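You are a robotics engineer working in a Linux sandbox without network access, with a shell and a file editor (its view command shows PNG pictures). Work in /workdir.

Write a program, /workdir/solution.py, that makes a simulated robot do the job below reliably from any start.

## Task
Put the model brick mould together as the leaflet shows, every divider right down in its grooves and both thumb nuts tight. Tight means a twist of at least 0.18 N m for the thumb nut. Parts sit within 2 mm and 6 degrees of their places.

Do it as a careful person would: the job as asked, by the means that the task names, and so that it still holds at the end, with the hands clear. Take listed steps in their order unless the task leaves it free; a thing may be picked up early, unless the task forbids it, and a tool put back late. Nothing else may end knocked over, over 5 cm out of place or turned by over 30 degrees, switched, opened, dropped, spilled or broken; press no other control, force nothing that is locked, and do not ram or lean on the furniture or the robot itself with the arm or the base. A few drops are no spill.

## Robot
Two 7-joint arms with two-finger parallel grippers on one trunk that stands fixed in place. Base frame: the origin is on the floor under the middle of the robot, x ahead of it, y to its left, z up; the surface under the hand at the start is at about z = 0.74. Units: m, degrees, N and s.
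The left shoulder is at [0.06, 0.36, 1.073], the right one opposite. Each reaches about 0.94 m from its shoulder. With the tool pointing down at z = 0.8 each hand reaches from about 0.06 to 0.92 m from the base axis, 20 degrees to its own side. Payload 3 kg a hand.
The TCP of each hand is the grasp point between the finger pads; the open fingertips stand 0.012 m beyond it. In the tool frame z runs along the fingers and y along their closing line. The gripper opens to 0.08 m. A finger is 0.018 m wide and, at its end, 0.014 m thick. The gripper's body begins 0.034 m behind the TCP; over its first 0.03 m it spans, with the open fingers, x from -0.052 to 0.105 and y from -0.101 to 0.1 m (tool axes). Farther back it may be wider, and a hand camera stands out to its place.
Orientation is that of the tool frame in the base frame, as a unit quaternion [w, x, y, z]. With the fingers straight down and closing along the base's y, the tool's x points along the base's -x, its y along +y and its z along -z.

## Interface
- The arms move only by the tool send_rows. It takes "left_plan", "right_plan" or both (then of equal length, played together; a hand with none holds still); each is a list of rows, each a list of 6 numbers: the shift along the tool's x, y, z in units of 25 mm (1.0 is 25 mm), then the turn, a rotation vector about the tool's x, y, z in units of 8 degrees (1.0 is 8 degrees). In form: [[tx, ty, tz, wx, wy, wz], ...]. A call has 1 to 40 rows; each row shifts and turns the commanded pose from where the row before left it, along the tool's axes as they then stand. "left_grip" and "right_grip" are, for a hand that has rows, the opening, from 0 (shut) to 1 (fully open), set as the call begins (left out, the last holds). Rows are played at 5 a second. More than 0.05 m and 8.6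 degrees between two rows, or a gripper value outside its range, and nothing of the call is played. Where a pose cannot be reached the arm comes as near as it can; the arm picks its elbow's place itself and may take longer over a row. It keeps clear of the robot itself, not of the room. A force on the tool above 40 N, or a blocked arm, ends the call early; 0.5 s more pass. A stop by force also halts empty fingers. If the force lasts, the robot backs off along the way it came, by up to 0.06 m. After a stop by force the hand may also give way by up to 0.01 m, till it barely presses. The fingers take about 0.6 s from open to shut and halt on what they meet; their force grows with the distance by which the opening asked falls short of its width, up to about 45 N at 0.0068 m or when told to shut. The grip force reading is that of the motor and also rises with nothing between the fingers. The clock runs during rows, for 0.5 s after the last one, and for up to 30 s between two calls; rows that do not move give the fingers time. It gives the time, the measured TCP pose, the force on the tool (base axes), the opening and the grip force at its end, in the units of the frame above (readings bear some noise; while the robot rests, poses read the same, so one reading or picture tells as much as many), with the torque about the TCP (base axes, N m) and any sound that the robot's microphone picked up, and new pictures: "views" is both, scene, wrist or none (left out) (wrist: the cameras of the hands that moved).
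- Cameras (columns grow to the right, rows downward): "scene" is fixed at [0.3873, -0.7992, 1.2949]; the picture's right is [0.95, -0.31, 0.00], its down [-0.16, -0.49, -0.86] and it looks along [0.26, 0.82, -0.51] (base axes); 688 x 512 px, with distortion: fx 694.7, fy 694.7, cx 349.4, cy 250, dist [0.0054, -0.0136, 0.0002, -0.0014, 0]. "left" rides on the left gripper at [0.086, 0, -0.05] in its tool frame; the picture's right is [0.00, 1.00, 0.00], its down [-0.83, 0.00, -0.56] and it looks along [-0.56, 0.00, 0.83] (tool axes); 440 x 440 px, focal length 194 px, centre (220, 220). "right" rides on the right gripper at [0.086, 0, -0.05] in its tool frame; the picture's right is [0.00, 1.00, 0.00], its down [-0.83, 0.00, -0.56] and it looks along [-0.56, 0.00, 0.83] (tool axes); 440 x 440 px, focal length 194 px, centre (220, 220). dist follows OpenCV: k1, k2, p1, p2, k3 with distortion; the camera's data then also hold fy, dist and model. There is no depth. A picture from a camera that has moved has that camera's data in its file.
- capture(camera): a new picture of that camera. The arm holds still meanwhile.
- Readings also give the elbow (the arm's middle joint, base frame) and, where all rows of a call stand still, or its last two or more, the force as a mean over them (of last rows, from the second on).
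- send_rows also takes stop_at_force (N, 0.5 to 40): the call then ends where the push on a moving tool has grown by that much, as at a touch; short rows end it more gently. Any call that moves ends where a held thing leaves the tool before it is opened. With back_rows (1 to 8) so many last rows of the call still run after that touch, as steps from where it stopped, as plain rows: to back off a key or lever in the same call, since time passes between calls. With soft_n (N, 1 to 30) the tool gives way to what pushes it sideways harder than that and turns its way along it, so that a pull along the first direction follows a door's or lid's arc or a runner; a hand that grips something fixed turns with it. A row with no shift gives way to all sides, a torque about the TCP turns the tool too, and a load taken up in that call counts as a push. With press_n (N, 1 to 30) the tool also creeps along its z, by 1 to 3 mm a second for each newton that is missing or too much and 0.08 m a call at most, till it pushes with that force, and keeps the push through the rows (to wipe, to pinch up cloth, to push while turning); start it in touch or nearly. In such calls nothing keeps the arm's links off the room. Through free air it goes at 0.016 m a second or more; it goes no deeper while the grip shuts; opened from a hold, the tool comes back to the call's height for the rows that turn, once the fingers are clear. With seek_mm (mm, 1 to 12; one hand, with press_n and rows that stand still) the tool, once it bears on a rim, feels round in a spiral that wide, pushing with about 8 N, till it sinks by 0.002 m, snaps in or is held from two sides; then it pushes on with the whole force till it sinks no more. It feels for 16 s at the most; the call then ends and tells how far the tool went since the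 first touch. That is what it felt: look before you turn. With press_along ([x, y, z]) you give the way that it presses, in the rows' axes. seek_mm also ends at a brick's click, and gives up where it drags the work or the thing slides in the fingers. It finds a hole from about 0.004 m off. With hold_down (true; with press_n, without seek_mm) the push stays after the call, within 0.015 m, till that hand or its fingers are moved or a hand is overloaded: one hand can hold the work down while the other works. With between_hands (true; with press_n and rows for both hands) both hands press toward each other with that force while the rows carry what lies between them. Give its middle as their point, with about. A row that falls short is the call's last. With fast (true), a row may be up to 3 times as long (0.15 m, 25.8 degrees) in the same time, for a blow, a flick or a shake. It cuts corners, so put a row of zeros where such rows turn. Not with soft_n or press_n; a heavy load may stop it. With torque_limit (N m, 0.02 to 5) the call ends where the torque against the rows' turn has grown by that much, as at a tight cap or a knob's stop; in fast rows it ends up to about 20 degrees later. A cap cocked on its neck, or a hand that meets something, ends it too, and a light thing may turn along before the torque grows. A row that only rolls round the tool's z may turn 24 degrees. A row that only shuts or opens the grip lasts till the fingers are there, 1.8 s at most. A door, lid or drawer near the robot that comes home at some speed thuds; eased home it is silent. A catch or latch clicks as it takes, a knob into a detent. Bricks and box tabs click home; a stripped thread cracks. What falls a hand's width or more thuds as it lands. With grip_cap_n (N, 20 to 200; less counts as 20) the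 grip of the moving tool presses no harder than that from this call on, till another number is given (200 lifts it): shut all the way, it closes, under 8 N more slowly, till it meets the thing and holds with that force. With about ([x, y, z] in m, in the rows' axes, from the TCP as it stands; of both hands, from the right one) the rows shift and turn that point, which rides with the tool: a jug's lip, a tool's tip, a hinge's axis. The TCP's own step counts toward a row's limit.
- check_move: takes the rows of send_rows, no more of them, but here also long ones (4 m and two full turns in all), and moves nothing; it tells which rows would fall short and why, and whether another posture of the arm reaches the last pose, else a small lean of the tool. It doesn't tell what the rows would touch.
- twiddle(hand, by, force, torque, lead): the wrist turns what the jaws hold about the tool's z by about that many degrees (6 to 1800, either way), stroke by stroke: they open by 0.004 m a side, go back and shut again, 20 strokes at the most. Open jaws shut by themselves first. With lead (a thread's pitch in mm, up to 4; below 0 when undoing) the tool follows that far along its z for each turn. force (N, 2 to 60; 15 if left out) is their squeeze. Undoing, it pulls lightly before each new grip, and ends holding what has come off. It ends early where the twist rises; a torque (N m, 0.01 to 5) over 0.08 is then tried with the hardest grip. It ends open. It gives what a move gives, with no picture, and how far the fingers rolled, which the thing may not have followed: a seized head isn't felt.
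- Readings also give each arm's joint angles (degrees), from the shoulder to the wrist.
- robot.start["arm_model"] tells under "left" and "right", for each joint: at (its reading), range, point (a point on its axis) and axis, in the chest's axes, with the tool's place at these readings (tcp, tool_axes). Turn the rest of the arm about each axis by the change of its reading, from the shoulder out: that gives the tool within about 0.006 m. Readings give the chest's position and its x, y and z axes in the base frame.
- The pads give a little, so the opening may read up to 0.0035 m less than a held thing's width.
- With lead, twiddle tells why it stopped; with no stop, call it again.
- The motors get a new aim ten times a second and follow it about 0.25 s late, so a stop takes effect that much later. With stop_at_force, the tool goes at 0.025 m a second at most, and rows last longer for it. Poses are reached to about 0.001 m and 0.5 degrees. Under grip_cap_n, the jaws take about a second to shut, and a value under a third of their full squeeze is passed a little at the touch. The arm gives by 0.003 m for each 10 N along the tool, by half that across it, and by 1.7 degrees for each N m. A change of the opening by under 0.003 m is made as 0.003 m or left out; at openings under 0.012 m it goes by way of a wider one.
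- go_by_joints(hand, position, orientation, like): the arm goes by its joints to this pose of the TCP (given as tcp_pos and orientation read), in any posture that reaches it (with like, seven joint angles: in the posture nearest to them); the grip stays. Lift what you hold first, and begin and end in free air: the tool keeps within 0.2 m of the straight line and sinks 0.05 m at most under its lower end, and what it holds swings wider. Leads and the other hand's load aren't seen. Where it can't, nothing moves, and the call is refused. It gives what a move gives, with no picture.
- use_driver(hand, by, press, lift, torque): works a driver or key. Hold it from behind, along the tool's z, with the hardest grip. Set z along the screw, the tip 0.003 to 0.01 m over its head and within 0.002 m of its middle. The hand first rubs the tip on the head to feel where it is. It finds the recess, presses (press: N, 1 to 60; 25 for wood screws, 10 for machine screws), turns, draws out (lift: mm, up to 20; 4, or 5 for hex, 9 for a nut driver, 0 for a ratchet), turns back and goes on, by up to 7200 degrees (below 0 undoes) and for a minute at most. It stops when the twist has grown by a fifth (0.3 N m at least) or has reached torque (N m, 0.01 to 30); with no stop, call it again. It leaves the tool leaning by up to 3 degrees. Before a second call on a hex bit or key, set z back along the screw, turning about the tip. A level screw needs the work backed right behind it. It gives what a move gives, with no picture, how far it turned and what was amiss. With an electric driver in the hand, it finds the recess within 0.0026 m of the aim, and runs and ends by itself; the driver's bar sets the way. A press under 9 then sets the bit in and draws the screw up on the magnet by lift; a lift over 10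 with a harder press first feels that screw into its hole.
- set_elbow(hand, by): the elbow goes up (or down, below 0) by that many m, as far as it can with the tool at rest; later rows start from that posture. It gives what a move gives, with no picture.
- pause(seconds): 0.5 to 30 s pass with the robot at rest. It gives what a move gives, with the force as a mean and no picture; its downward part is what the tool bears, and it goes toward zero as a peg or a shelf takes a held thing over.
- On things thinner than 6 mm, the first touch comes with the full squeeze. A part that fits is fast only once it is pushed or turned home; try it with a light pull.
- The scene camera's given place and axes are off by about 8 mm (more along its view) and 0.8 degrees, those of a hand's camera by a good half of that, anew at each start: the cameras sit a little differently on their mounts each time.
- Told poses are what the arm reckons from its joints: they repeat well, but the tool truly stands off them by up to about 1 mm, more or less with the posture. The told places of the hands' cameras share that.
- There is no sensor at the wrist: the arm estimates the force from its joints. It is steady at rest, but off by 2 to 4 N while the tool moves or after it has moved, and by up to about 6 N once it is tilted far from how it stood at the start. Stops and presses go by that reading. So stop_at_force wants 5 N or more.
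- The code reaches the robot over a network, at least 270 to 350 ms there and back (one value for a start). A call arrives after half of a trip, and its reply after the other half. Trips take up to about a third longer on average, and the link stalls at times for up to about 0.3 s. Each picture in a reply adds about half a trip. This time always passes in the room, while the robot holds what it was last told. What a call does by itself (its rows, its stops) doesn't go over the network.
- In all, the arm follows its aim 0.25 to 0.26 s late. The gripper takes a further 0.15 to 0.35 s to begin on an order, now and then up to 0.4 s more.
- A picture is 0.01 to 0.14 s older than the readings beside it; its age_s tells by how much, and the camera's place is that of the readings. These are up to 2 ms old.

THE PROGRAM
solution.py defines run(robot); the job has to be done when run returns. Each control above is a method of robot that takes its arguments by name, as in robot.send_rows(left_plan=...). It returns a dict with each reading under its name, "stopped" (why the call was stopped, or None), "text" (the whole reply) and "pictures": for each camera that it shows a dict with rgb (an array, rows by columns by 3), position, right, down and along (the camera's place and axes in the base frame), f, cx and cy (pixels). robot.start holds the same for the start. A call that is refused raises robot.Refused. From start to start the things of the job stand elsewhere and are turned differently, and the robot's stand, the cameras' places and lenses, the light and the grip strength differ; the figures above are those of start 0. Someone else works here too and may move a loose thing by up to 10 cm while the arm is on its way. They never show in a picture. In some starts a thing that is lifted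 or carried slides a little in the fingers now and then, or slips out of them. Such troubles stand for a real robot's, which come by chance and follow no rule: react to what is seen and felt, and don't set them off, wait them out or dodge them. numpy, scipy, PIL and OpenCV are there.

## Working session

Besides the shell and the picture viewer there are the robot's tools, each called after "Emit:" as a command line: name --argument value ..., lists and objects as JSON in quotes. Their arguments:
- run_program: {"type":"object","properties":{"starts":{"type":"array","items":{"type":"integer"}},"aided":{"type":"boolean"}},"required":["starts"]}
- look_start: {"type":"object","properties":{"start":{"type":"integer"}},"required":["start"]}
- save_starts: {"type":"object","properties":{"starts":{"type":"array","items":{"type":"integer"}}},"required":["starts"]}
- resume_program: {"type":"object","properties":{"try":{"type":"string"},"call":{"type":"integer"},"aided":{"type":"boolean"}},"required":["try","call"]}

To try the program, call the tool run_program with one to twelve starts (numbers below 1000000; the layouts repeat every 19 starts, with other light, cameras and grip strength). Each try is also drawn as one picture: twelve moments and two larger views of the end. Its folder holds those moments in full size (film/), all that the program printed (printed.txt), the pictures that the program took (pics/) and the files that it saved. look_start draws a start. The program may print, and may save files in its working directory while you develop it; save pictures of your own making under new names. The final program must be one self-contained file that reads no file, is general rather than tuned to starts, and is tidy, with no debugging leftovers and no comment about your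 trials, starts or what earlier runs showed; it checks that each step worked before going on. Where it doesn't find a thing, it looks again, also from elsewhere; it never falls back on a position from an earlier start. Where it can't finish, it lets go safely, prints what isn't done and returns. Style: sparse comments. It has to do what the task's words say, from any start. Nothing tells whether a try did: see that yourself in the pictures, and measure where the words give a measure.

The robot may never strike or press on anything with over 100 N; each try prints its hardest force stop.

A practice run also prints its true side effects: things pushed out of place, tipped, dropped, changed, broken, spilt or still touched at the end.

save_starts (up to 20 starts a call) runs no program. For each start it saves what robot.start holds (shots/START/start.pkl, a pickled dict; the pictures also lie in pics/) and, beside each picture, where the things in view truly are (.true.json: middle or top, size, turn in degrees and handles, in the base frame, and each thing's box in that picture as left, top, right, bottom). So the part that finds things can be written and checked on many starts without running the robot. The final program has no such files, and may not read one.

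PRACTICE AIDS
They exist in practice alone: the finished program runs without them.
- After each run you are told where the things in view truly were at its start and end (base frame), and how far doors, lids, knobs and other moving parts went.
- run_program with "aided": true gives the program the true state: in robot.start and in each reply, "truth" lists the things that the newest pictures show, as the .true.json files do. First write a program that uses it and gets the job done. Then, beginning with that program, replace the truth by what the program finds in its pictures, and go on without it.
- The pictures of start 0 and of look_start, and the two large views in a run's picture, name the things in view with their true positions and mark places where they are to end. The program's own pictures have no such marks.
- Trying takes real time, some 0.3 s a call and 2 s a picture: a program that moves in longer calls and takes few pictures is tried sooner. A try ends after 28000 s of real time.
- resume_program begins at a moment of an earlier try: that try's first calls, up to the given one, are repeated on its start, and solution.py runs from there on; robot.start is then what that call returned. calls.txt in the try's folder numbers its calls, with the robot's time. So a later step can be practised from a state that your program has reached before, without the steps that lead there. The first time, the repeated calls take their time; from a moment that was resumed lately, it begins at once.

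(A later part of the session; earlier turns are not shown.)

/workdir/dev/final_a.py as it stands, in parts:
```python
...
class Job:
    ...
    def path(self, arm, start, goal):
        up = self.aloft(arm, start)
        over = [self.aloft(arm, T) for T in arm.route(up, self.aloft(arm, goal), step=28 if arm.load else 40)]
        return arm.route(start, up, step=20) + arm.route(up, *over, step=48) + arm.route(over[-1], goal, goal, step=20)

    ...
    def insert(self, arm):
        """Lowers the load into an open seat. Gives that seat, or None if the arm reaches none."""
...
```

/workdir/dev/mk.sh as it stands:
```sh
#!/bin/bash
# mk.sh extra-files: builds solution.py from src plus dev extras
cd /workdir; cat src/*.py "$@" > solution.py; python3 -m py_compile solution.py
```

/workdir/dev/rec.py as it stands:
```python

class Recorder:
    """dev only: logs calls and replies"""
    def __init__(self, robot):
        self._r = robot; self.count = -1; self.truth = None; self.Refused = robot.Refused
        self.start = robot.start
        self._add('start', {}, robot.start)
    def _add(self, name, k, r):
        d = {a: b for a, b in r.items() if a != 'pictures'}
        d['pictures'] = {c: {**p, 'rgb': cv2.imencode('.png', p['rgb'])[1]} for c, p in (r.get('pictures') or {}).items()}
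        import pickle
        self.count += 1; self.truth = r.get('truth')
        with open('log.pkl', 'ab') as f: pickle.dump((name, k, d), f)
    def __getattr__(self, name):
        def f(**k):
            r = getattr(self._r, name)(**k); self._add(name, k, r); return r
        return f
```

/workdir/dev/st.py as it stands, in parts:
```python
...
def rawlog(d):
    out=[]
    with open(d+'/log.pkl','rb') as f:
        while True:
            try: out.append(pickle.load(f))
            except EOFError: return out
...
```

Emit:
run_program --starts '[1000,1001,1002,1003,1004,1005,1006,1007,1008,1009]'

```text
start 1000: the program ran to its end; ended at 1757 s after 624 calls; force stops 0; side effects: none; picture: runs/030_start1000/film.png
truly, at the start (base frame, m): mould plate middle [0.669, 0.084, 0.768], turned -92.0 degrees; slotted spine middle [0.803, 0.357, 0.764], turned -88.0 degrees; mould divider middle [0.597, 0.411, 0.769], turned -88.0 degrees; mould divider middle [0.6, 0.291, 0.769], turned -88.0 degrees; mould divider middle [0.662, 0.413, 0.769], turned -88.0 degrees; mould divider middle [0.665, 0.293, 0.769], turned -88.0 degrees; mould divider middle [0.728, 0.355, 0.769], turned -88.0 degrees; side rail middle [0.747, -0.199, 0.762], turned -86.0 degrees; clamp bar middle [0.626, -0.118, 0.752], turned -86.0 degrees; side rail middle [0.812, -0.195, 0.762], turned -86.0 degrees; clamp bar middle [0.63, -0.178, 0.752], turned -86.0 degrees; thumb nut middle [0.6, -0.245, 0.761], turned -86.0 degrees; thumb nut middle [0.663, -0.291, 0.761], turned -86.0 degrees; clamp parts board middle [0.707, -0.202, 0.744], turned -86.0 degrees; divider parts board middle [0.708, 0.354, 0.75], turned -88.0 degrees
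truly, at the end (base frame, m): mould plate middle [0.669, 0.084, 0.768], turned -92.0 degrees; slotted spine middle [0.669, 0.084, 0.767], turned -92.0 degrees; mould divider middle [0.672, 0.16, 0.777], turned 178.0 degrees; mould divider middle [0.668, 0.046, 0.777], turned 178.0 degrees; mould divider middle [0.671, 0.122, 0.777], turned 178.0 degrees; mould divider middle [0.667, 0.008, 0.777], turned 178.0 degrees; mould divider middle [0.669, 0.084, 0.777], turned 178.0 degrees; side rail middle [0.644, 0.085, 0.767], turned -92.0 degrees; clamp bar middle [0.665, -0.012, 0.782], turned -92.0 degrees; side rail middle [0.694, 0.084, 0.767], turned 88.0 degrees; clamp bar middle [0.673, 0.181, 0.782], turned -92.0 degrees; thumb nut middle [0.665, -0.013, 0.8], turned -74.0 degrees; thumb nut middle [0.672, 0.181, 0.8], turned -30.0 degrees; divider parts board middle [0.708, 0.354, 0.75], turned -88.0 degrees; clamp parts board middle [0.707, -0.202, 0.744], turned -86.0 degrees
the spine slipped out of the fingers
the spine was missed
the spine was missed
the spine was missed
the spine had to be pulled into the open
the spine slipped out of the fingers
the spine is not right down
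the divider slipped out of the fingers
The mould is together and both nuts are tight.

start 1001: the program ran to its end; ended at 1358 s after 419 calls; force stops 0; side effects: none; picture: runs/030_start1001/film.png
truly, at the start (base frame, m): mould plate middle [0.726, 0.125, 0.768], turned -93.0 degrees; slotted spine middle [0.837, 0.394, 0.764], turned -97.0 degrees; mould divider middle [0.641, 0.478, 0.769], turned -97.0 degrees; mould divider middle [0.626, 0.358, 0.769], turned -97.0 degrees; mould divider middle [0.705, 0.47, 0.769], turned -97.0 degrees; mould divider middle [0.691, 0.351, 0.769], turned -97.0 degrees; mould divider middle [0.763, 0.403, 0.769], turned -97.0 degrees; side rail middle [0.8, -0.18, 0.762], turned -88.0 degrees; clamp bar middle [0.682, -0.094, 0.752], turned -88.0 degrees; side rail middle [0.865, -0.178, 0.762], turned -88.0 degrees; clamp bar middle [0.684, -0.154, 0.752], turned -88.0 degrees; thumb nut middle [0.651, -0.22, 0.761], turned -88.0 degrees; thumb nut middle [0.713, -0.268, 0.761], turned -88.0 degrees; clamp parts board middle [0.76, -0.181, 0.744], turned -88.0 degrees; divider parts board middle [0.743, 0.405, 0.75], turned -97.0 degrees
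truly, at the end (base frame, m): mould plate middle [0.726, 0.127, 0.768], turned -94.0 degrees; slotted spine middle [0.726, 0.126, 0.767], turned -94.0 degrees; mould divider middle [0.731, 0.202, 0.777], turned 176.0 degrees; mould divider middle [0.723, 0.089, 0.777], turned 176.0 degrees; mould divider middle [0.728, 0.164, 0.777], turned 176.0 degrees; mould divider middle [0.721, 0.051, 0.777], turned 176.0 degrees; mould divider middle [0.726, 0.126, 0.777], turned 176.0 degrees; side rail middle [0.701, 0.129, 0.767], turned -94.0 degrees; clamp bar middle [0.72, 0.03, 0.782], turned -94.0 degrees; side rail middle [0.75, 0.125, 0.767], turned 86.0 degrees; clamp bar middle [0.732, 0.224, 0.782], turned -94.0 degrees; thumb nut middle [0.719, 0.03, 0.8], turned -100.0 degrees; thumb nut middle [0.732, 0.223, 0.8], turned -88.0 degrees; divider parts board middle [0.743, 0.405, 0.75], turned -97.0 degrees; clamp parts board middle [0.76, -0.181, 0.744], turned -88.0 degrees
the nut has been moved
The mould is together and both nuts are tight.

start 1002: the program ran to its end; ended at 1313 s after 397 calls; force stops 0; side effects: none; picture: runs/030_start1002/film.png
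truly, at the start (base frame, m): mould plate middle [0.656, 0.068, 0.768], turned -113.0 degrees; slotted spine middle [0.786, 0.356, 0.764], turned -93.0 degrees; mould divider middle [0.585, 0.428, 0.769], turned -93.0 degrees; mould divider middle [0.578, 0.308, 0.769], turned -93.0 degrees; mould divider middle [0.65, 0.424, 0.769], turned -93.0 degrees; mould divider middle [0.643, 0.304, 0.769], turned -93.0 degrees; mould divider middle [0.712, 0.36, 0.769], turned -93.0 degrees; side rail middle [0.75, -0.22, 0.762], turned -90.0 degrees; clamp bar middle [0.635, -0.13, 0.752], turned -90.0 degrees; side rail middle [0.815, -0.22, 0.762], turned -90.0 degrees; clamp bar middle [0.635, -0.19, 0.752], turned -90.0 degrees; thumb nut middle [0.6, -0.255, 0.761], turned -90.0 degrees; thumb nut middle [0.66, -0.305, 0.761], turned -90.0 degrees; clamp parts board middle [0.71, -0.22, 0.744], turned -90.0 degrees; divider parts board middle [0.692, 0.361, 0.75], turned -93.0 degrees
truly, at the end (base frame, m): mould plate middle [0.655, 0.067, 0.768], turned -113.0 degrees; slotted spine middle [0.655, 0.067, 0.767], turned -113.0 degrees; mould divider middle [0.685, 0.137, 0.777], turned 157.0 degrees; mould divider middle [0.641, 0.032, 0.777], turned 157.0 degrees; mould divider middle [0.67, 0.102, 0.777], turned 157.0 degrees; mould divider middle [0.626, -0.002, 0.777], turned 157.0 degrees; mould divider middle [0.656, 0.067, 0.777], turned 157.0 degrees; side rail middle [0.632, 0.077, 0.767], turned -113.0 degrees; clamp bar middle [0.618, -0.022, 0.782], turned -113.0 degrees; side rail middle [0.678, 0.058, 0.767], turned 67.0 degrees; clamp bar middle [0.694, 0.157, 0.782], turned -113.0 degrees; thumb nut middle [0.617, -0.022, 0.8], turned -127.0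 degrees; thumb nut middle [0.693, 0.156, 0.8], turned -63.0 degrees; divider parts board middle [0.692, 0.361, 0.75], turned -93.0 degrees; clamp parts board middle [0.71, -0.22, 0.744], turned -90.0 degrees
The mould is together and both nuts are tight.

start 1003: the program ran to its end; ended at 1582 s after 536 calls; force stops 0; side effects: none; picture: runs/030_start1003/film.png
truly, at the start (base frame, m): mould plate middle [0.663, 0.054, 0.768], turned -78.0 degrees; slotted spine middle [0.81, 0.363, 0.764], turned -91.0 degrees; mould divider middle [0.606, 0.426, 0.769], turned -91.0 degrees; mould divider middle [0.604, 0.306, 0.769], turned -91.0 degrees; mould divider middle [0.671, 0.425, 0.769], turned -91.0 degrees; mould divider middle [0.669, 0.305, 0.769], turned -91.0 degrees; mould divider middle [0.735, 0.364, 0.769], turned -91.0 degrees; side rail middle [0.752, -0.224, 0.762], turned -91.0 degrees; clamp bar middle [0.639, -0.131, 0.752], turned -91.0 degrees; side rail middle [0.817, -0.225, 0.762], turned -91.0 degrees; clamp bar middle [0.637, -0.191, 0.752], turned -91.0 degrees; thumb nut middle [0.601, -0.255, 0.761], turned -91.0 degrees; thumb nut middle [0.66, -0.306, 0.761], turned -91.0 degrees; clamp parts board middle [0.712, -0.223, 0.744], turned -91.0 degrees; divider parts board middle [0.715, 0.365, 0.75], turned -91.0 degrees; mould leaflet middle [0.975, 0.065, 0.873], turned -90.0 degrees
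truly, at the end (base frame, m): mould plate middle [0.662, 0.054, 0.768], turned -78.0 degrees; slotted spine middle [0.662, 0.054, 0.767], turned -78.0 degrees; mould divider middle [0.654, 0.091, 0.777], turned -168.0 degrees; mould divider middle [0.67, 0.017, 0.777], turned -168.0 degrees; mould divider middle [0.646, 0.128, 0.777], turned 12.0 degrees; mould divider middle [0.678, -0.02, 0.777], turned -168.0 degrees; mould divider middle [0.662, 0.054, 0.777], turned -168.0 degrees; side rail middle [0.686, 0.059, 0.767], turned 102.0 degrees; clamp bar middle [0.642, 0.149, 0.782], turned -78.0 degrees; side rail middle [0.637, 0.049, 0.767], turned -78.0 degrees; clamp bar middle [0.682, -0.04, 0.782], turned -78.0 degrees; thumb nut middle [0.682, -0.041, 0.8], turned -98.0 degrees; thumb nut middle [0.642, 0.149, 0.8], turned -96.0 degrees; divider parts board middle [0.715, 0.365, 0.75], turned -91.0 degrees; clamp parts board middle [0.712, -0.223, 0.744], turned -91.0 degrees
the rail slipped out of the fingers
the divider slipped out of the fingers
The mould is together and both nuts are tight.

start 1004: the program ran to its end; ended at 1310 s after 414 calls; force stops 0; side effects: none; picture: runs/030_start1004/film.png
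truly, at the start (base frame, m): mould plate middle [0.674, 0.108, 0.768], turned -75.0 degrees; slotted spine middle [0.802, 0.395, 0.764], turned -95.0 degrees; mould divider middle [0.603, 0.473, 0.769], turned -95.0 degrees; mould divider middle [0.592, 0.354, 0.769], turned -95.0 degrees; mould divider middle [0.668, 0.468, 0.769], turned -95.0 degrees; mould divider middle [0.657, 0.348, 0.769], turned -95.0 degrees; mould divider middle [0.727, 0.402, 0.769], turned -95.0 degrees; side rail middle [0.75, -0.17, 0.762], turned -90.0 degrees; clamp bar middle [0.635, -0.08, 0.752], turned -90.0 degrees; side rail middle [0.815, -0.17, 0.762], turned -90.0 degrees; clamp bar middle [0.635, -0.14, 0.752], turned -90.0 degrees; thumb nut middle [0.6, -0.205, 0.761], turned -90.0 degrees; thumb nut middle [0.66, -0.255, 0.761], turned -90.0 degrees; clamp parts board middle [0.71, -0.17, 0.744], turned -90.0 degrees; divider parts board middle [0.707, 0.404, 0.75], turned -95.0 degrees
truly, at the end (base frame, m): mould plate middle [0.674, 0.11, 0.768], turned -75.0 degrees; slotted spine middle [0.674, 0.109, 0.767], turned -75.0 degrees; mould divider middle [0.654, 0.183, 0.777], turned -165.0 degrees; mould divider middle [0.684, 0.073, 0.777], turned -165.0 degrees; mould divider middle [0.664, 0.146, 0.777], turned -165.0 degrees; mould divider middle [0.693, 0.036, 0.777], turned -165.0 degrees; mould divider middle [0.674, 0.11, 0.777], turned -165.0 degrees; side rail middle [0.649, 0.103, 0.767], turned -75.0 degrees; clamp bar middle [0.699, 0.017, 0.782], turned -75.0 degrees; side rail middle [0.698, 0.116, 0.767], turned 105.0 degrees; clamp bar middle [0.649, 0.204, 0.782], turned -75.0 degrees; thumb nut middle [0.699, 0.016, 0.8], turned -122.0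 degrees; thumb nut middle [0.648, 0.203, 0.8], turned -56.0 degrees; divider parts board middle [0.707, 0.404, 0.75], turned -95.0 degrees; clamp parts board middle [0.71, -0.17, 0.744], turned -90.0 degrees
the bar has been moved
The mould is together and both nuts are tight.

start 1005: the program ran to its end; ended at 1228 s after 369 calls; force stops 0; side effects: none; picture: runs/030_start1005/film.png
truly, at the start (base frame, m): mould plate middle [0.691, -0.029, 0.768], turned -122.0 degrees; slotted spine middle [0.793, 0.253, 0.764], turned -87.0 degrees; mould divider middle [0.586, 0.304, 0.769], turned -87.0 degrees; mould divider middle [0.591, 0.184, 0.769], turned -87.0 degrees; mould divider middle [0.651, 0.307, 0.769], turned -87.0 degrees; mould divider middle [0.656, 0.187, 0.769], turned -87.0 degrees; mould divider middle [0.718, 0.25, 0.769], turned -87.0 degrees; side rail middle [0.755, -0.32, 0.762], turned -89.0 degrees; clamp bar middle [0.639, -0.231, 0.752], turned -89.0 degrees; side rail middle [0.82, -0.319, 0.762], turned -89.0 degrees; clamp bar middle [0.64, -0.291, 0.752], turned -89.0 degrees; thumb nut middle [0.606, -0.357, 0.761], turned -89.0 degrees; thumb nut middle [0.667, -0.406, 0.761], turned -89.0 degrees; divider parts board middle [0.698, 0.249, 0.75], turned -87.0 degrees; clamp parts board middle [0.715, -0.32, 0.744], turned -89.0 degrees
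truly, at the end (base frame, m): mould plate middle [0.689, -0.026, 0.768], turned -121.0 degrees; slotted spine middle [0.689, -0.026, 0.767], turned -121.0 degrees; mould divider middle [0.728, 0.039, 0.777], turned 149.0 degrees; mould divider middle [0.669, -0.059, 0.777], turned 149.0 degrees; mould divider middle [0.708, 0.006, 0.777], turned 149.0 degrees; mould divider middle [0.649, -0.091, 0.777], turned 149.0 degrees; mould divider middle [0.689, -0.026, 0.777], turned 149.0 degrees; side rail middle [0.667, -0.013, 0.767], turned -121.0 degrees; clamp bar middle [0.639, -0.109, 0.782], turned -121.0 degrees; side rail middle [0.71, -0.039, 0.767], turned 59.0 degrees; clamp bar middle [0.739, 0.057, 0.782], turned -121.0 degrees; thumb nut middle [0.639, -0.109, 0.8], turned -102.0 degrees; thumb nut middle [0.739, 0.057, 0.8], turned -88.0 degrees; clamp parts board middle [0.715, -0.32, 0.744], turned -89.0 degrees; divider parts board middle [0.698, 0.249, 0.75], turned -87.0 degrees; sealed plaster tub middle [0.985, 0.565, 0.803], turned -75.0 degrees
The mould is together and both nuts are tight.

start 1006: the program ran to its end; ended at 1332 s after 402 calls; force stops 0; side effects: none; picture: runs/030_start1006/film.png
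truly, at the start (base frame, m): mould plate middle [0.672, 0.149, 0.768], turned -93.0 degrees; slotted spine middle [0.775, 0.443, 0.764], turned -90.0 degrees; mould divider middle [0.57, 0.505, 0.769], turned -90.0 degrees; mould divider middle [0.569, 0.385, 0.769], turned -90.0 degrees; mould divider middle [0.635, 0.504, 0.769], turned -90.0 degrees; mould divider middle [0.634, 0.384, 0.769], turned -90.0 degrees; mould divider middle [0.7, 0.444, 0.769], turned -90.0 degrees; side rail middle [0.75, -0.12, 0.762], turned -90.0 degrees; clamp bar middle [0.635, -0.03, 0.752], turned -90.0 degrees; side rail middle [0.815, -0.12, 0.762], turned -90.0 degrees; clamp bar middle [0.635, -0.09, 0.752], turned -90.0 degrees; thumb nut middle [0.6, -0.155, 0.761], turned -90.0 degrees; thumb nut middle [0.66, -0.205, 0.761], turned -90.0 degrees; divider parts board middle [0.68, 0.444, 0.75], turned -90.0 degrees; clamp parts board middle [0.71, -0.12, 0.744], turned -90.0 degrees
truly, at the end (base frame, m): mould plate middle [0.671, 0.149, 0.768], turned -92.0 degrees; slotted spine middle [0.671, 0.149, 0.767], turned -92.0 degrees; mould divider middle [0.674, 0.225, 0.777], turned 177.0 degrees; mould divider middle [0.67, 0.112, 0.777], turned 177.0 degrees; mould divider middle [0.673, 0.187, 0.777], turned 177.0 degrees; mould divider middle [0.668, 0.074, 0.777], turned 177.0 degrees; mould divider middle [0.671, 0.149, 0.777], turned 177.0 degrees; side rail middle [0.646, 0.15, 0.767], turned -92.0 degrees; clamp bar middle [0.667, 0.053, 0.782], turned -93.0 degrees; side rail middle [0.696, 0.148, 0.767], turned 88.0 degrees; clamp bar middle [0.676, 0.246, 0.782], turned -92.0 degrees; thumb nut middle [0.675, 0.246, 0.8], turned -94.0 degrees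; thumb nut middle [0.667, 0.052, 0.8], turned -115.0 degrees; divider parts board middle [0.68, 0.444, 0.75], turned -90.0 degrees; clamp parts board middle [0.71, -0.12, 0.744], turned -90.0 degrees
The mould is together and both nuts are tight.

start 1007: the program ran to its end; ended at 1706 s after 429 calls; force stops 0; side effects: none; picture: runs/030_start1007/film.png
truly, at the start (base frame, m): mould plate middle [0.695, 0.023, 0.768], turned -115.0 degrees; slotted spine middle [0.775, 0.305, 0.764], turned -98.0 degrees; mould divider middle [0.579, 0.391, 0.769], turned -98.0 degrees; mould divider middle [0.564, 0.272, 0.769], turned -98.0 degrees; mould divider middle [0.644, 0.383, 0.769], turned -98.0 degrees; mould divider middle [0.628, 0.264, 0.769], turned -98.0 degrees; mould divider middle [0.701, 0.315, 0.769], turned -98.0 degrees; side rail middle [0.749, -0.264, 0.762], turned -92.0 degrees; clamp bar middle [0.636, -0.171, 0.752], turned -92.0 degrees; side rail middle [0.814, -0.266, 0.762], turned -92.0 degrees; clamp bar middle [0.635, -0.231, 0.752], turned -92.0 degrees; thumb nut middle [0.598, -0.295, 0.761], turned -92.0 degrees; thumb nut middle [0.656, -0.346, 0.761], turned -92.0 degrees; clamp parts board middle [0.709, -0.263, 0.744], turned -92.0 degrees; divider parts board middle [0.681, 0.318, 0.75], turned -98.0 degrees
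truly, at the end (base frame, m): mould plate middle [0.693, 0.024, 0.768], turned -117.0 degrees; slotted spine middle [0.693, 0.025, 0.767], turned -117.0 degrees; mould divider middle [0.727, 0.092, 0.777], turned 153.0 degrees; mould divider middle [0.676, -0.009, 0.777], turned 153.0 degrees; mould divider middle [0.71, 0.059, 0.777], turned 153.0 degrees; mould divider middle [0.659, -0.043, 0.777], turned 153.0 degrees; mould divider middle [0.693, 0.025, 0.777], turned 153.0 degrees; side rail middle [0.671, 0.036, 0.767], turned -117.0 degrees; clamp bar middle [0.65, -0.062, 0.782], turned -117.0 degrees; side rail middle [0.715, 0.013, 0.767], turned 63.0 degrees; clamp bar middle [0.737, 0.112, 0.782], turned -117.0 degrees; thumb nut middle [0.649, -0.062, 0.8], turned -113.0 degrees; thumb nut middle [0.737, 0.111, 0.8], turned -37.0 degrees; divider parts board middle [0.681, 0.318, 0.75], turned -98.0 degrees; clamp parts board middle [0.709, -0.263, 0.744], turned -92.0 degrees; sealed plaster tub middle [0.985, 0.615, 0.803], turned -75.0 degrees
the nut is not right down
The mould is together and both nuts are tight.

start 1008: the program ran to its end; ended at 1270 s after 375 calls; force stops 0; side effects: none; picture: runs/030_start1008/film.png
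truly, at the start (base frame, m): mould plate middle [0.722, -0.024, 0.768], turned -97.0 degrees; slotted spine middle [0.83, 0.259, 0.764], turned -94.0 degrees; mould divider middle [0.63, 0.332, 0.769], turned -94.0 degrees; mould divider middle [0.622, 0.212, 0.769], turned -94.0 degrees; mould divider middle [0.695, 0.328, 0.769], turned -94.0 degrees; mould divider middle [0.687, 0.208, 0.769], turned -94.0 degrees; mould divider middle [0.756, 0.264, 0.769], turned -94.0 degrees; side rail middle [0.803, -0.318, 0.762], turned -91.0 degrees; clamp bar middle [0.69, -0.226, 0.752], turned -91.0 degrees; side rail middle [0.868, -0.319, 0.762], turned -91.0 degrees; clamp bar middle [0.689, -0.286, 0.752], turned -91.0 degrees; thumb nut middle [0.653, -0.35, 0.761], turned -91.0 degrees; thumb nut middle [0.712, -0.401, 0.761], turned -91.0 degrees; divider parts board middle [0.736, 0.265, 0.75], turned -94.0 degrees; clamp parts board middle [0.763, -0.317, 0.744], turned -91.0 degrees
truly, at the end (base frame, m): mould plate middle [0.72, -0.021, 0.768], turned -98.0 degrees; slotted spine middle [0.72, -0.02, 0.767], turned -98.0 degrees; mould divider middle [0.71, -0.095, 0.777], turned 172.0 degrees; mould divider middle [0.721, -0.02, 0.777], turned 172.0 degrees; mould divider middle [0.731, 0.055, 0.777], turned 172.0 degrees; mould divider middle [0.716, -0.058, 0.777], turned 172.0 degrees; mould divider middle [0.726, 0.017, 0.777], turned 172.0 degrees; side rail middle [0.696, -0.017, 0.767], turned -98.0 degrees; clamp bar middle [0.707, -0.116, 0.782], turned -98.0 degrees; side rail middle [0.745, -0.024, 0.767], turned 82.0 degrees; clamp bar middle [0.734, 0.076, 0.782], turned 82.0 degrees; thumb nut middle [0.707, -0.117, 0.8], turned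 -122.0 degrees; thumb nut middle [0.734, 0.076, 0.8], turned -52.0 degrees; clamp parts board middle [0.763, -0.317, 0.744], turned -91.0 degrees; divider parts board middle [0.736, 0.265, 0.75], turned -94.0 degrees
The mould is together and both nuts are tight.

start 1009: the program ran to its end; ended at 1794 s after 597 calls; force stops 0; side effects: none; picture: runs/030_start1009/film.png
truly, at the start (base frame, m): mould plate middle [0.661, 0.005, 0.768], turned -78.0 degrees; slotted spine middle [0.775, 0.294, 0.764], turned -89.0 degrees; mould divider middle [0.569, 0.351, 0.769], turned -89.0 degrees; mould divider middle [0.571, 0.231, 0.769], turned -89.0 degrees; mould divider middle [0.634, 0.352, 0.769], turned -89.0 degrees; mould divider middle [0.636, 0.232, 0.769], turned -89.0 degrees; mould divider middle [0.7, 0.293, 0.769], turned -89.0 degrees; side rail middle [0.748, -0.277, 0.762], turned -89.0 degrees; clamp bar middle [0.632, -0.189, 0.752], turned -89.0 degrees; side rail middle [0.818, -0.119, 0.761], turned -93.0 degrees; clamp bar middle [0.633, -0.249, 0.752], turned -89.0 degrees; thumb nut middle [0.599, -0.315, 0.761], turned -89.0 degrees; thumb nut middle [0.66, -0.364, 0.761], turned -89.0 degrees; clamp parts board middle [0.708, -0.278, 0.744], turned -89.0 degrees; divider parts board middle [0.68, 0.293, 0.75], turned -89.0 degrees
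truly, at the end (base frame, m): mould plate middle [0.66, 0.005, 0.768], turned -78.0 degrees; slotted spine middle [0.66, 0.005, 0.767], turned -79.0 degrees; mould divider middle [0.653, 0.042, 0.777], turned -169.0 degrees; mould divider middle [0.66, 0.005, 0.777], turned 11.0 degrees; mould divider middle [0.646, 0.08, 0.777], turned 11.0 degrees; mould divider middle [0.668, -0.032, 0.777], turned -169.0 degrees; mould divider middle [0.675, -0.069, 0.777], turned -169.0 degrees; side rail middle [0.685, 0.01, 0.767], turned 101.0 degrees; clamp bar middle [0.641, 0.1, 0.782], turned -79.0 degrees; side rail middle [0.636, 0.0, 0.767], turned -78.0 degrees; clamp bar middle [0.68, -0.089, 0.782], turned -79.0 degrees; thumb nut middle [0.68, -0.09, 0.8], turned -108.0 degrees; thumb nut middle [0.641, 0.1, 0.8], turned -96.0 degrees; divider parts board middle [0.68, 0.293, 0.75], turned -89.0 degrees; clamp parts board middle [0.708, -0.278, 0.744], turned -89.0 degrees; sealed plaster tub middle [0.985, 0.615, 0.803], turned -75.0 degrees
the spine slipped out of the fingers
the divider slipped out of the fingers
the divider was missed
the divider was missed
the divider was missed
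the divider had to be pulled into the open
the divider slipped out of the fingers
The mould is together and both nuts are tight.
```

View /workdir/runs/030_start1000/film.png

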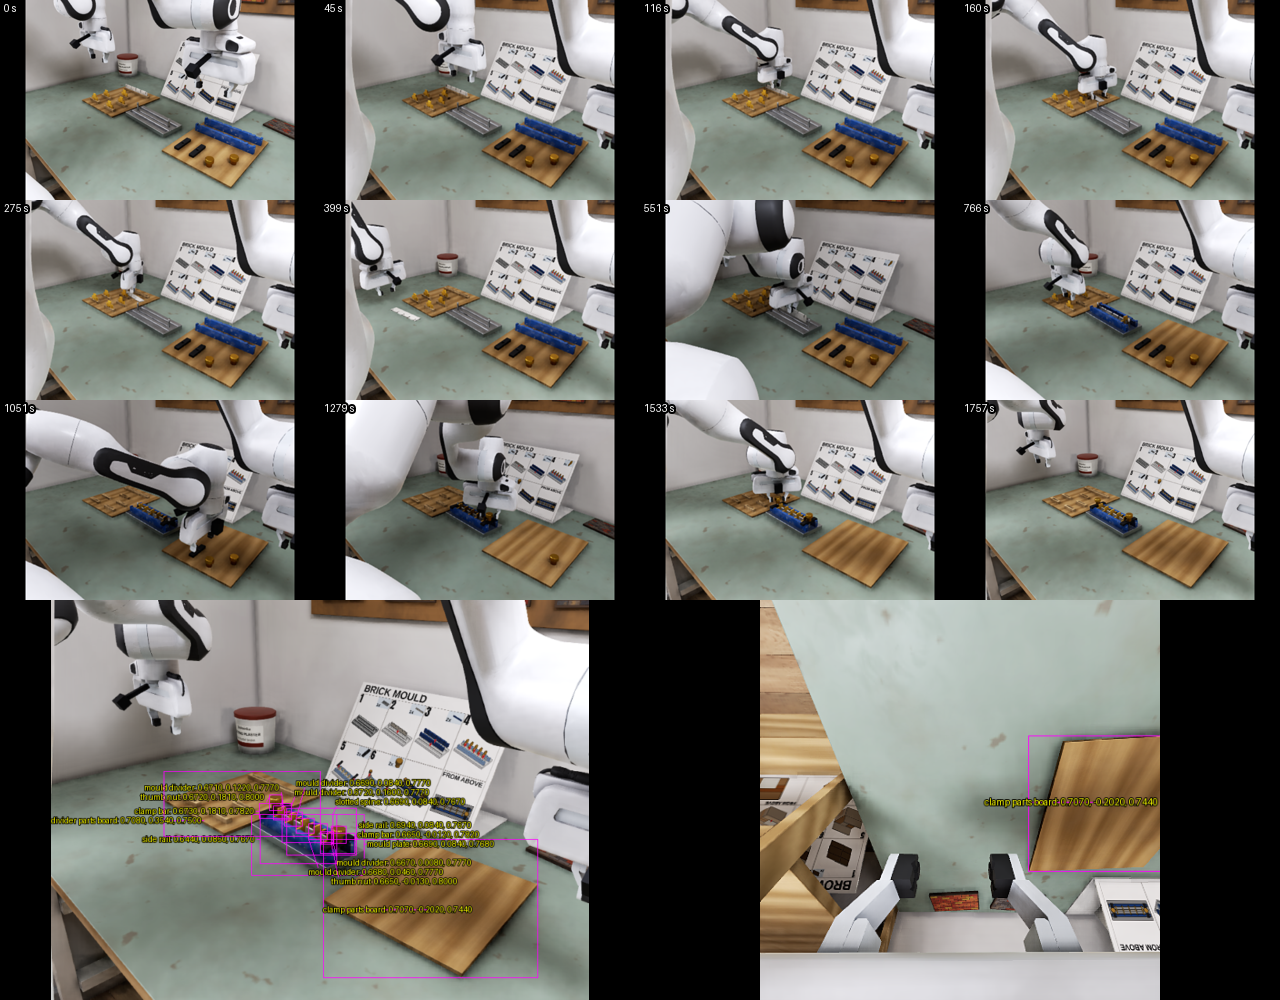

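```bash
cd /workdir; ls runs/030_start1000 runs/030_start1000/film; ls runs/030_start1000/pics | wc -l; grep -c twiddle runs/030_*/calls.txt; grep -n "twiddle" runs/030_start1007/calls.txt | tr '\n' ';' | cut -c1-1500
```

```text
runs/030_start1000:
calls.txt
film
film.png
pics
printed.txt
solution.py

runs/030_start1000/film:
00_0s.png
01_45s.png
02_116s.png
03_160s.png
04_275s.png
05_399s.png
06_551s.png
07_766s.png
08_1051s.png
09_1279s.png
10_1533s.png
11_1757s.png
330
runs/030_start1000/calls.txt:22
runs/030_start1001/calls.txt:22
runs/030_start1002/calls.txt:22
runs/030_start1003/calls.txt:22
runs/030_start1004/calls.txt:22
runs/030_start1005/calls.txt:22
runs/030_start1006/calls.txt:22
runs/030_start1007/calls.txt:33
runs/030_start1008/calls.txt:22
runs/030_start1009/calls.txt:22
286:286 655.0 s twiddle;289:289 684.7 s twiddle;292:292 717.9 s twiddle;295:295 740.9 s twiddle;298:298 773.0 s twiddle;301:301 805.8 s twiddle;304:304 828.6 s twiddle;307:307 859.1 s twiddle;308:308 866.7 s twiddle;311:311 898.3 s twiddle;312:312 905.9 s twiddle;353:353 1011.9 s twiddle;356:356 1041.9 s twiddle;359:359 1064.9 s twiddle;362:362 1097.1 s twiddle;365:365 1129.6 s twiddle;368:368 1152.4 s twiddle;371:371 1184.7 s twiddle;374:374 1219.3 s twiddle;377:377 1237.4 s twiddle;378:378 1244.3 s twiddle;381:381 1288.4 s twiddle;384:384 1332.8 s twiddle;387:387 1359.2 s twiddle;390:390 1402.7 s twiddle;393:393 1439.9 s twiddle;396:396 1486.5 s twiddle;399:399 1532.7 s twiddle;415:415 1577.4 s twiddle;416:416 1584.9 s twiddle;419:419 1641.0 s twiddle;422:422 1683.0 s twiddle;423:423 1690.7 s twiddle;
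```

```bash
cd /workdir; cat dev/x_tight.py; cat dev/sum.sh; dev/mk.sh dev/rec.py dev/dbg.py dev/x_tight.py
```

```text
_plain_hook = hook
def hook(job):
    job = _plain_hook(job); build = job.build
    def my_build():
        build()
        for shape, seat in job.built[-2:]:
            hold = shift(z=20.5) @ DOWN @ shift(z=-5)
            arm, hand = min(((a, job.plate @ seat @ T @ hold) for a in job.arms for T in NUT.twins), key=lambda h: strain(*h))
            def yaw():
                v = arm.look(False); p = apply(job.plate @ seat, NUT.middle)
                return [t['yaw'] for t in v.truth if 'plate' in t['name'] or 'nut' in t['name'] and norm(np.array(t['centre']) * 1000 - p) < 15]
            v = job.look_from(arm, shift(z=30) @ hand, 40); old = job.plate; job.plate = job.fit_mould([v], job.plate, 4).pose
            arm.move(job.plate @ inv(old) @ hand, step=4); y0 = yaw()
            r = arm.read(job.robot.twiddle(hand=arm.name, by=200, torque=1.0, force=40)); arm.aim = arm.pose
            note('TEST', arm.name, y0, yaw(), r['stopped'], [k for k in r if 'sound' in k])
            arm.grip(40); arm.move(shift(z=30) @ arm.aim)
    job.build = my_build
    return job
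#!/bin/bash
for d in /workdir/runs/$1_start*; do echo "--- $(basename $d)"; grep -E "twiddle|TEST|^!!|^mould" $d/dbg.txt | sed -E "s/\{'by': ([0-9]+).*\} [0-9.]+//; s/the twist at the wrist rose to the torque asked for/T/; s/  twiddle //; s/\.00 None//; s/\.00 T/T/; s/\[ *[0-9.]+ +-?[0-9.]+ +(8[0-9.]+) *\] ([0-9]+)\.[0-9]+/\1 g\2/; s/ g(39|40|41)$//; s/ None \[\]//" | awk '{printf "%s;", $0} END {print ""}' | cut -c1-900; done
```

Emit:
run_program --starts '[1007,1000,1009]' --aided true

```text
start 1007: the program ran to its end; ended at 1656 s after 431 calls; force stops 0; side effects: none; picture: runs/031_start1007/film.png
truly, at the start (base frame, m): mould plate middle [0.695, 0.023, 0.768], turned -115.0 degrees; slotted spine middle [0.775, 0.305, 0.764], turned -98.0 degrees; mould divider middle [0.579, 0.391, 0.769], turned -98.0 degrees; mould divider middle [0.564, 0.272, 0.769], turned -98.0 degrees; mould divider middle [0.644, 0.383, 0.769], turned -98.0 degrees; mould divider middle [0.628, 0.264, 0.769], turned -98.0 degrees; mould divider middle [0.701, 0.315, 0.769], turned -98.0 degrees; side rail middle [0.749, -0.264, 0.762], turned -92.0 degrees; clamp bar middle [0.636, -0.171, 0.752], turned -92.0 degrees; side rail middle [0.814, -0.266, 0.762], turned -92.0 degrees; clamp bar middle [0.635, -0.231, 0.752], turned -92.0 degrees; thumb nut middle [0.598, -0.295, 0.761], turned -92.0 degrees; thumb nut middle [0.656, -0.346, 0.761], turned -92.0 degrees; clamp parts board middle [0.709, -0.263, 0.744], turned -92.0 degrees; divider parts board middle [0.681, 0.318, 0.75], turned -98.0 degrees
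truly, at the end (base frame, m): mould plate middle [0.695, 0.021, 0.768], turned -119.0 degrees; slotted spine middle [0.695, 0.021, 0.767], turned -118.0 degrees; mould divider middle [0.731, 0.088, 0.777], turned 151.0 degrees; mould divider middle [0.678, -0.012, 0.777], turned 151.0 degrees; mould divider middle [0.713, 0.054, 0.777], turned 151.0 degrees; mould divider middle [0.66, -0.045, 0.777], turned 151.0 degrees; mould divider middle [0.696, 0.021, 0.777], turned 152.0 degrees; side rail middle [0.673, 0.033, 0.767], turned -119.0 degrees; clamp bar middle [0.649, -0.064, 0.782], turned -119.0 degrees; side rail middle [0.717, 0.009, 0.767], turned 62.0 degrees; clamp bar middle [0.741, 0.107, 0.782], turned -119.0 degrees; thumb nut middle [0.649, -0.064, 0.8], turned -105.0 degrees; thumb nut middle [0.741, 0.106, 0.8], turned -87.0 degrees; divider parts board middle [0.681, 0.317, 0.75], turned -97.0 degrees; clamp parts board middle [0.709, -0.263, 0.744], turned -92.0 degrees; sealed plaster tub middle [0.985, 0.615, 0.803], turned -75.0 degrees
the nut has been moved
The mould is together and both nuts are tight.

start 1000: the program ran to its end; ended at 1339 s after 406 calls; force stops 1, the hardest at 40 N; side effects: none; picture: runs/031_start1000/film.png
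truly, at the start (base frame, m): mould plate middle [0.669, 0.084, 0.768], turned -92.0 degrees; slotted spine middle [0.803, 0.357, 0.764], turned -88.0 degrees; mould divider middle [0.597, 0.411, 0.769], turned -88.0 degrees; mould divider middle [0.6, 0.291, 0.769], turned -88.0 degrees; mould divider middle [0.662, 0.413, 0.769], turned -88.0 degrees; mould divider middle [0.665, 0.293, 0.769], turned -88.0 degrees; mould divider middle [0.728, 0.355, 0.769], turned -88.0 degrees; side rail middle [0.747, -0.199, 0.762], turned -86.0 degrees; clamp bar middle [0.626, -0.118, 0.752], turned -86.0 degrees; side rail middle [0.812, -0.195, 0.762], turned -86.0 degrees; clamp bar middle [0.63, -0.178, 0.752], turned -86.0 degrees; thumb nut middle [0.6, -0.245, 0.761], turned -86.0 degrees; thumb nut middle [0.663, -0.291, 0.761], turned -86.0 degrees; clamp parts board middle [0.707, -0.202, 0.744], turned -86.0 degrees; divider parts board middle [0.708, 0.354, 0.75], turned -88.0 degrees
truly, at the end (base frame, m): mould plate middle [0.668, 0.084, 0.768], turned -94.0 degrees; slotted spine middle [0.669, 0.084, 0.767], turned -94.0 degrees; mould divider middle [0.674, 0.159, 0.777], turned 176.0 degrees; mould divider middle [0.666, 0.046, 0.777], turned 176.0 degrees; mould divider middle [0.671, 0.121, 0.777], turned 176.0 degrees; mould divider middle [0.664, 0.008, 0.777], turned 176.0 degrees; mould divider middle [0.669, 0.084, 0.777], turned 176.0 degrees; side rail middle [0.644, 0.085, 0.767], turned -94.0 degrees; clamp bar middle [0.663, -0.013, 0.782], turned -94.0 degrees; side rail middle [0.693, 0.082, 0.767], turned 86.0 degrees; clamp bar middle [0.675, 0.181, 0.782], turned -94.0 degrees; thumb nut middle [0.662, -0.013, 0.8], turned -79.0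 degrees; thumb nut middle [0.675, 0.18, 0.8], turned -70.0 degrees; divider parts board middle [0.708, 0.354, 0.75], turned -88.0 degrees; clamp parts board middle [0.707, -0.202, 0.744], turned -86.0 degrees
The mould is together and both nuts are tight.

start 1009: the program ran to its end; ended at 1358 s after 410 calls; force stops 0; side effects: none; picture: runs/031_start1009/film.png
truly, at the start (base frame, m): mould plate middle [0.661, 0.005, 0.768], turned -78.0 degrees; slotted spine middle [0.775, 0.294, 0.764], turned -89.0 degrees; mould divider middle [0.569, 0.351, 0.769], turned -89.0 degrees; mould divider middle [0.571, 0.231, 0.769], turned -89.0 degrees; mould divider middle [0.634, 0.352, 0.769], turned -89.0 degrees; mould divider middle [0.636, 0.232, 0.769], turned -89.0 degrees; mould divider middle [0.7, 0.293, 0.769], turned -89.0 degrees; side rail middle [0.748, -0.277, 0.762], turned -89.0 degrees; clamp bar middle [0.632, -0.189, 0.752], turned -89.0 degrees; side rail middle [0.818, -0.119, 0.761], turned -93.0 degrees; clamp bar middle [0.633, -0.249, 0.752], turned -89.0 degrees; thumb nut middle [0.599, -0.315, 0.761], turned -89.0 degrees; thumb nut middle [0.66, -0.364, 0.761], turned -89.0 degrees; clamp parts board middle [0.708, -0.278, 0.744], turned -89.0 degrees; divider parts board middle [0.68, 0.293, 0.75], turned -89.0 degrees
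truly, at the end (base frame, m): mould plate middle [0.66, 0.005, 0.768], turned -80.0 degrees; slotted spine middle [0.66, 0.005, 0.767], turned -79.0 degrees; mould divider middle [0.646, 0.08, 0.777], turned -170.0 degrees; mould divider middle [0.674, -0.069, 0.777], turned -170.0 degrees; mould divider middle [0.653, 0.043, 0.777], turned -170.0 degrees; mould divider middle [0.667, -0.032, 0.777], turned -170.0 degrees; mould divider middle [0.66, 0.005, 0.777], turned -170.0 degrees; side rail middle [0.685, 0.01, 0.767], turned 100.0 degrees; clamp bar middle [0.643, 0.101, 0.782], turned -80.0 degrees; side rail middle [0.636, 0.001, 0.767], turned -80.0 degrees; clamp bar middle [0.678, -0.089, 0.782], turned -80.0 degrees; thumb nut middle [0.678, -0.09, 0.8], turned -111.0 degrees; thumb nut middle [0.643, 0.101, 0.8], turned -91.0 degrees; divider parts board middle [0.68, 0.293, 0.75], turned -89.0 degrees; clamp parts board middle [0.709, -0.278, 0.744], turned -89.0 degrees; sealed plaster tub middle [0.985, 0.615, 0.803], turned -75.0 degrees
the rail slipped out of the fingers
The mould is together and both nuts are tight.
```

```bash
cd /workdir; grep -E "twiddle|TEST" runs/031_start1007/dbg.txt | sed -E "s/the twist at the wrist rose to the torque asked for/T/; s/'//g" | cut -c1-260; dev/sum.sh 031 | tail -4
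```

```text
  twiddle {by: 300, lead: 1.25, force: 15, torque: 0.3} 667.60 300.00 None [653.  -65.1 815.1] 40.80
  twiddle {by: 300, lead: 1.25, force: 15, torque: 0.3} 697.40 300.00 None [653.8 -65.4 815.1] 40.80
  twiddle {by: 300, lead: 1.25, force: 60, torque: 0.3} 730.80 300.00 None [652.8 -65.3 815.3] 40.80
  twiddle {by: 300, lead: 1.25, force: 60, torque: 0.3} 753.90 300.00 None [653.4 -65.6 814.7] 40.60
  twiddle {by: 300, lead: 1.25, force: 60, torque: 0.3} 786.20 300.00 None [653.2 -65.4 815.4] 40.60
  twiddle {by: 300, lead: 1.25, force: 60, torque: 0.3} 819.50 300.00 None [652.6 -65.1 815.2] 40.60
  twiddle {by: 300, lead: 1.25, force: 60, torque: 0.3} 842.30 300.00 None [653.3 -65.9 815.5] 40.60
  twiddle {by: 300, lead: 1.25, force: 60, torque: 0.3} 894.50 300.00 None [649.2 -64.1 816.4] 39.80
  twiddle {by: 300, lead: 1.25, force: 60, torque: 0.3} 929.80 300.00 None [648.1 -66.2 817.4] 40.60
  twiddle {by: 300, lead: 1.25, force: 60, torque: 0.3} 977.10 300.00 None [648.9 -68.4 817. ] 40.60
  twiddle {by: 300, lead: 1.25, force: 60, torque: 0.3} 1020.80 264.00 T [650.6 -65.6 816.9] 40.60
  twiddle {by: 50, force: 60, torque: 0.44999999999999996} 1028.30 50.00 None [650.6 -65.7 816.7] 39.80
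  twiddle {by: 300, lead: 1.25, force: 60, torque: 0.3} 1055.10 300.00 None [650.6 -65.2 816.4] 39.80
  twiddle {by: 300, lead: 1.25, force: 60, torque: 0.3} 1108.30 260.00 T [650.8 -66.5 815.8] 40.60
  twiddle {by: 50, force: 60, torque: 0.44999999999999996} 1115.80 50.00 None [650.7 -66.8 815.9] 39.80
  twiddle {by: 300, lead: 1.25, force: 15, torque: 0.3} 1247.60 300.00 None [740.4 105.2 815.2] 40.80
  twiddle {by: 300, lead: 1.25, force: 15, torque: 0.3} 1277.60 300.00 None [738.5 105.4 816.1] 40.80
  twiddle {by: 300, lead: 1.25, force: 60, torque: 0.3} 1300.90 300.00 None [738.7 106.  814.5] 40.80
  twiddle {by: 300, lead: 1.25, force: 60, torque: 0.3} 1333.00 300.00 None [739.1 105.9 814.7] 40.60
  twiddle {by: 300, lead: 1.25, force: 60, torque: 0.3} 1365.40 300.00 None [738.7 106.1 815. ] 40.60
  twiddle {by: 300, lead: 1.25, force: 60, torque: 0.3} 1398.20 300.00 None [738.4 106.1 815.4] 40.60
  twiddle {by: 300, lead: 1.25, force: 60, torque: 0.3} 1421.00 300.00 None [737.6 106.2 815.7] 40.60
  twiddle {by: 300, lead: 1.25, force: 60, torque: 0.3} 1450.90 130.00 T [738.5 105.8 815.2] 40.60
  twiddle {by: 50, force: 60, torque: 0.44999999999999996} 1458.50 50.00 None [738.4 105.6 815.3] 39.80
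  twiddle {by: 300, lead: 1.25, force: 60, torque: 0.3} 1504.00 300.00 None [738.4 106.2 816.9] 39.80
  twiddle {by: 300, lead: 1.25, force: 60, torque: 0.3} 1541.40 300.00 None [738.9 105.8 817.8] 40.60
  twiddle {by: 300, lead: 1.25, force: 60, torque: 0.3} 1573.90 165.00 T [739.8 106.8 816.6] 39.50
  twiddle {by: 50, force: 60, torque: 0.44999999999999996} 1581.50 50.00 None [739.4 106.5 816.8] 39.80
TEST left [-118.0, -104.0] [-118.0, -105.0] None []
TEST left [-118.0, -86.0] [-119.0, -87.0] None []
--- 031_start1007
 300 815.1; 300 815.1; 300 815.3; 300 814.7; 300 815.4; 300 815.2; 300 815.5; 300 816.4; 300 817.4; 300 817.; 264T 816.9; 50 816.7; 300 816.4; 260T 815.8; 50 815.9;!! the nut has been moved; 300 815.2; 300 816.1; 300 814.5; 300 814.7; 300 815.; 300 815.4; 300 815.7; 130T 815.2; 50 815.3; 300 816.9; 300 817.8; 165T 816.6; 50 816.8;TEST left [-118.0, -104.0] [-118.0, -105.0];TEST left [-118.0, -86.0] [-119.0, -87.0];
--- 031_start1009
!! the rail slipped out of the fingers; 300 815.1; 300 815.9; 300 814.9; 300 815.; 300 815.6; 300 815.; 300 814.9; 93T 816.4; 50 816.4; 17T 816.4; 49 816.1; 300 815.; 300 815.2; 300 815.4; 300 815.5; 300 815.1; 300 815.4; 300 815.; 100T 816.5; 50 816.3; 21T 816.4; 50 816.5;TEST left [-78.0, -108.0] [-79.0, -111.0];TEST left [-79.0, -89.0] [-80.0, -91.0];
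```

```bash
cd /workdir; export OMP_NUM_THREADS=1; cat > /tmp/g.py <<'E'
import sys,glob,os; sys.path.insert(0,'/workdir/dev')
from sn import *
for d in sorted(glob.glob('/workdir/runs/02[78]*')+glob.glob('/workdir/runs/031*')):
    L=rawlog(d); out={}
    for h in('left','right'):
        F=[r[h+'_grip_force'] for n,k,r in L if 0.023<r[h+'_finger_gap']<0.0262 and r[h+'_grip_force']>5]
        out[h]=round(float(np.median(F)),1) if F else None
    print(os.path.basename(d),out,sum(n=='twiddle' for n,k,r in L))
L=rawlog('/workdir/runs/031_start1007')
T=[(i,r) for i,(n,k,r) in enumerate(L) if n=='twiddle']
for i,r in T[7:9]+T[10:11]: print(i,[l for l in r['text'].split('\n') if not l.startswith(('right','chest','left_joint','left_elbow'))])
print([i for i,r in T],len(L))
E
python3 /tmp/g.py | cut -c1-700
```

```text
Traceback (most recent call last):
  File "/tmp/g.py", line 6, in <module>
    F=[r[h+'_grip_force'] for n,k,r in L if 0.023<r[h+'_finger_gap']<0.0262 and r[h+'_grip_force']>5]
                                                  ~^^^^^^^^^^^^^^^^^
KeyError: 'left_finger_gap'
```

```bash
cd /workdir; export OMP_NUM_THREADS=1; sed -i "s/if 0.023<r\[h+'_finger_gap'\]/if 0.023<r.get(h+'_finger_gap',0)/" /tmp/g.py; python3 /tmp/g.py | cut -c1-700
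```

```text
027_start67 {'left': 37.0, 'right': 37.0} 17
027_start68 {'left': 44.0, 'right': 43.9} 15
027_start69 {'left': 25.4, 'right': 25.0} 14
027_start70 {'left': 31.0, 'right': 30.9} 14
027_start71 {'left': 39.3, 'right': 39.2} 15
027_start72 {'left': None, 'right': 38.2} 21
028_start73 {'left': 29.1, 'right': 28.9} 24
028_start74 {'left': None, 'right': 43.9} 24
028_start75 {'left': 27.9, 'right': 27.9} 24
028_start76 {'left': 39.9, 'right': 40.1} 24
028_start77 {'left': None, 'right': 24.1} 24
028_start78 {'left': None, 'right': 27.9} 24
028_start79 {'left': 33.9, 'right': 34.2} 24
028_start80 {'left': 27.9, 'right': 28.1} 24
031_start1000 {'left': 24.0, 'right': 23.9} 25
031_start1007 {'left': 20.1, 'right': 20.1} 30
031_start1009 {'left': None, 'right': 26.2} 24
309 ['time: 894.5', 'left_tcp_pos: [0.592, 0.4805, 0.9287]', 'left_orientation: [0.002, 0.002, 1.0, -0.002]', 'left_ft_force: [-2.2, -0.3, 0.1]', 'left_mean force: [-2.23, -0.24, -0.09]', 'left_torque: [0.14, -0.38, -0.05]', 'left_finger_gap: 0.0801', 'left_grip_force: 0.1', 'fingers rolled: 300.0', 'strokes: 5']
312 ['time: 929.8', 'left_tcp_pos: [0.5921, 0.4803, 0.9287]', 'left_orientation: [0.002, 0.002, 1.0, -0.002]', 'left_ft_force: [-1.3, 0.1, -0.7]', 'left_mean force: [-1.55, 0.17, -0.7]', 'left_torque: [0.06, -0.22, 0.09]', 'left_finger_gap: 0.0801', 'left_grip_force: 0.2', 'fingers rolled: 300.0', 'strokes: 4']
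318 ['time: 1020.8', 'left_tcp_pos: [0.592, 0.4806, 0.9287]', 'left_orientation: [0.002, 0.002, 1.0, -0.002]', 'left_ft_force: [-1.1, 0.9, -0.7]', 'left_mean force: [-1.16, 0.89, -0.62]', 'left_torque: [-0.09, -0.2, 0.16]', 'left_finger_gap: 0.0801', 'left_grip_force: 0.1', 'fingers rolled: 264.0', 'strokes: 4', 'stopped: the twist at the wrist rose to the torque asked for']
[288, 291, 294, 297, 300, 303, 306, 309, 312, 315, 318, 319, 322, 325, 326, 377, 380, 383, 386, 389, 392, 395, 398, 399, 402, 405, 408, 409, 419, 427] 432
```

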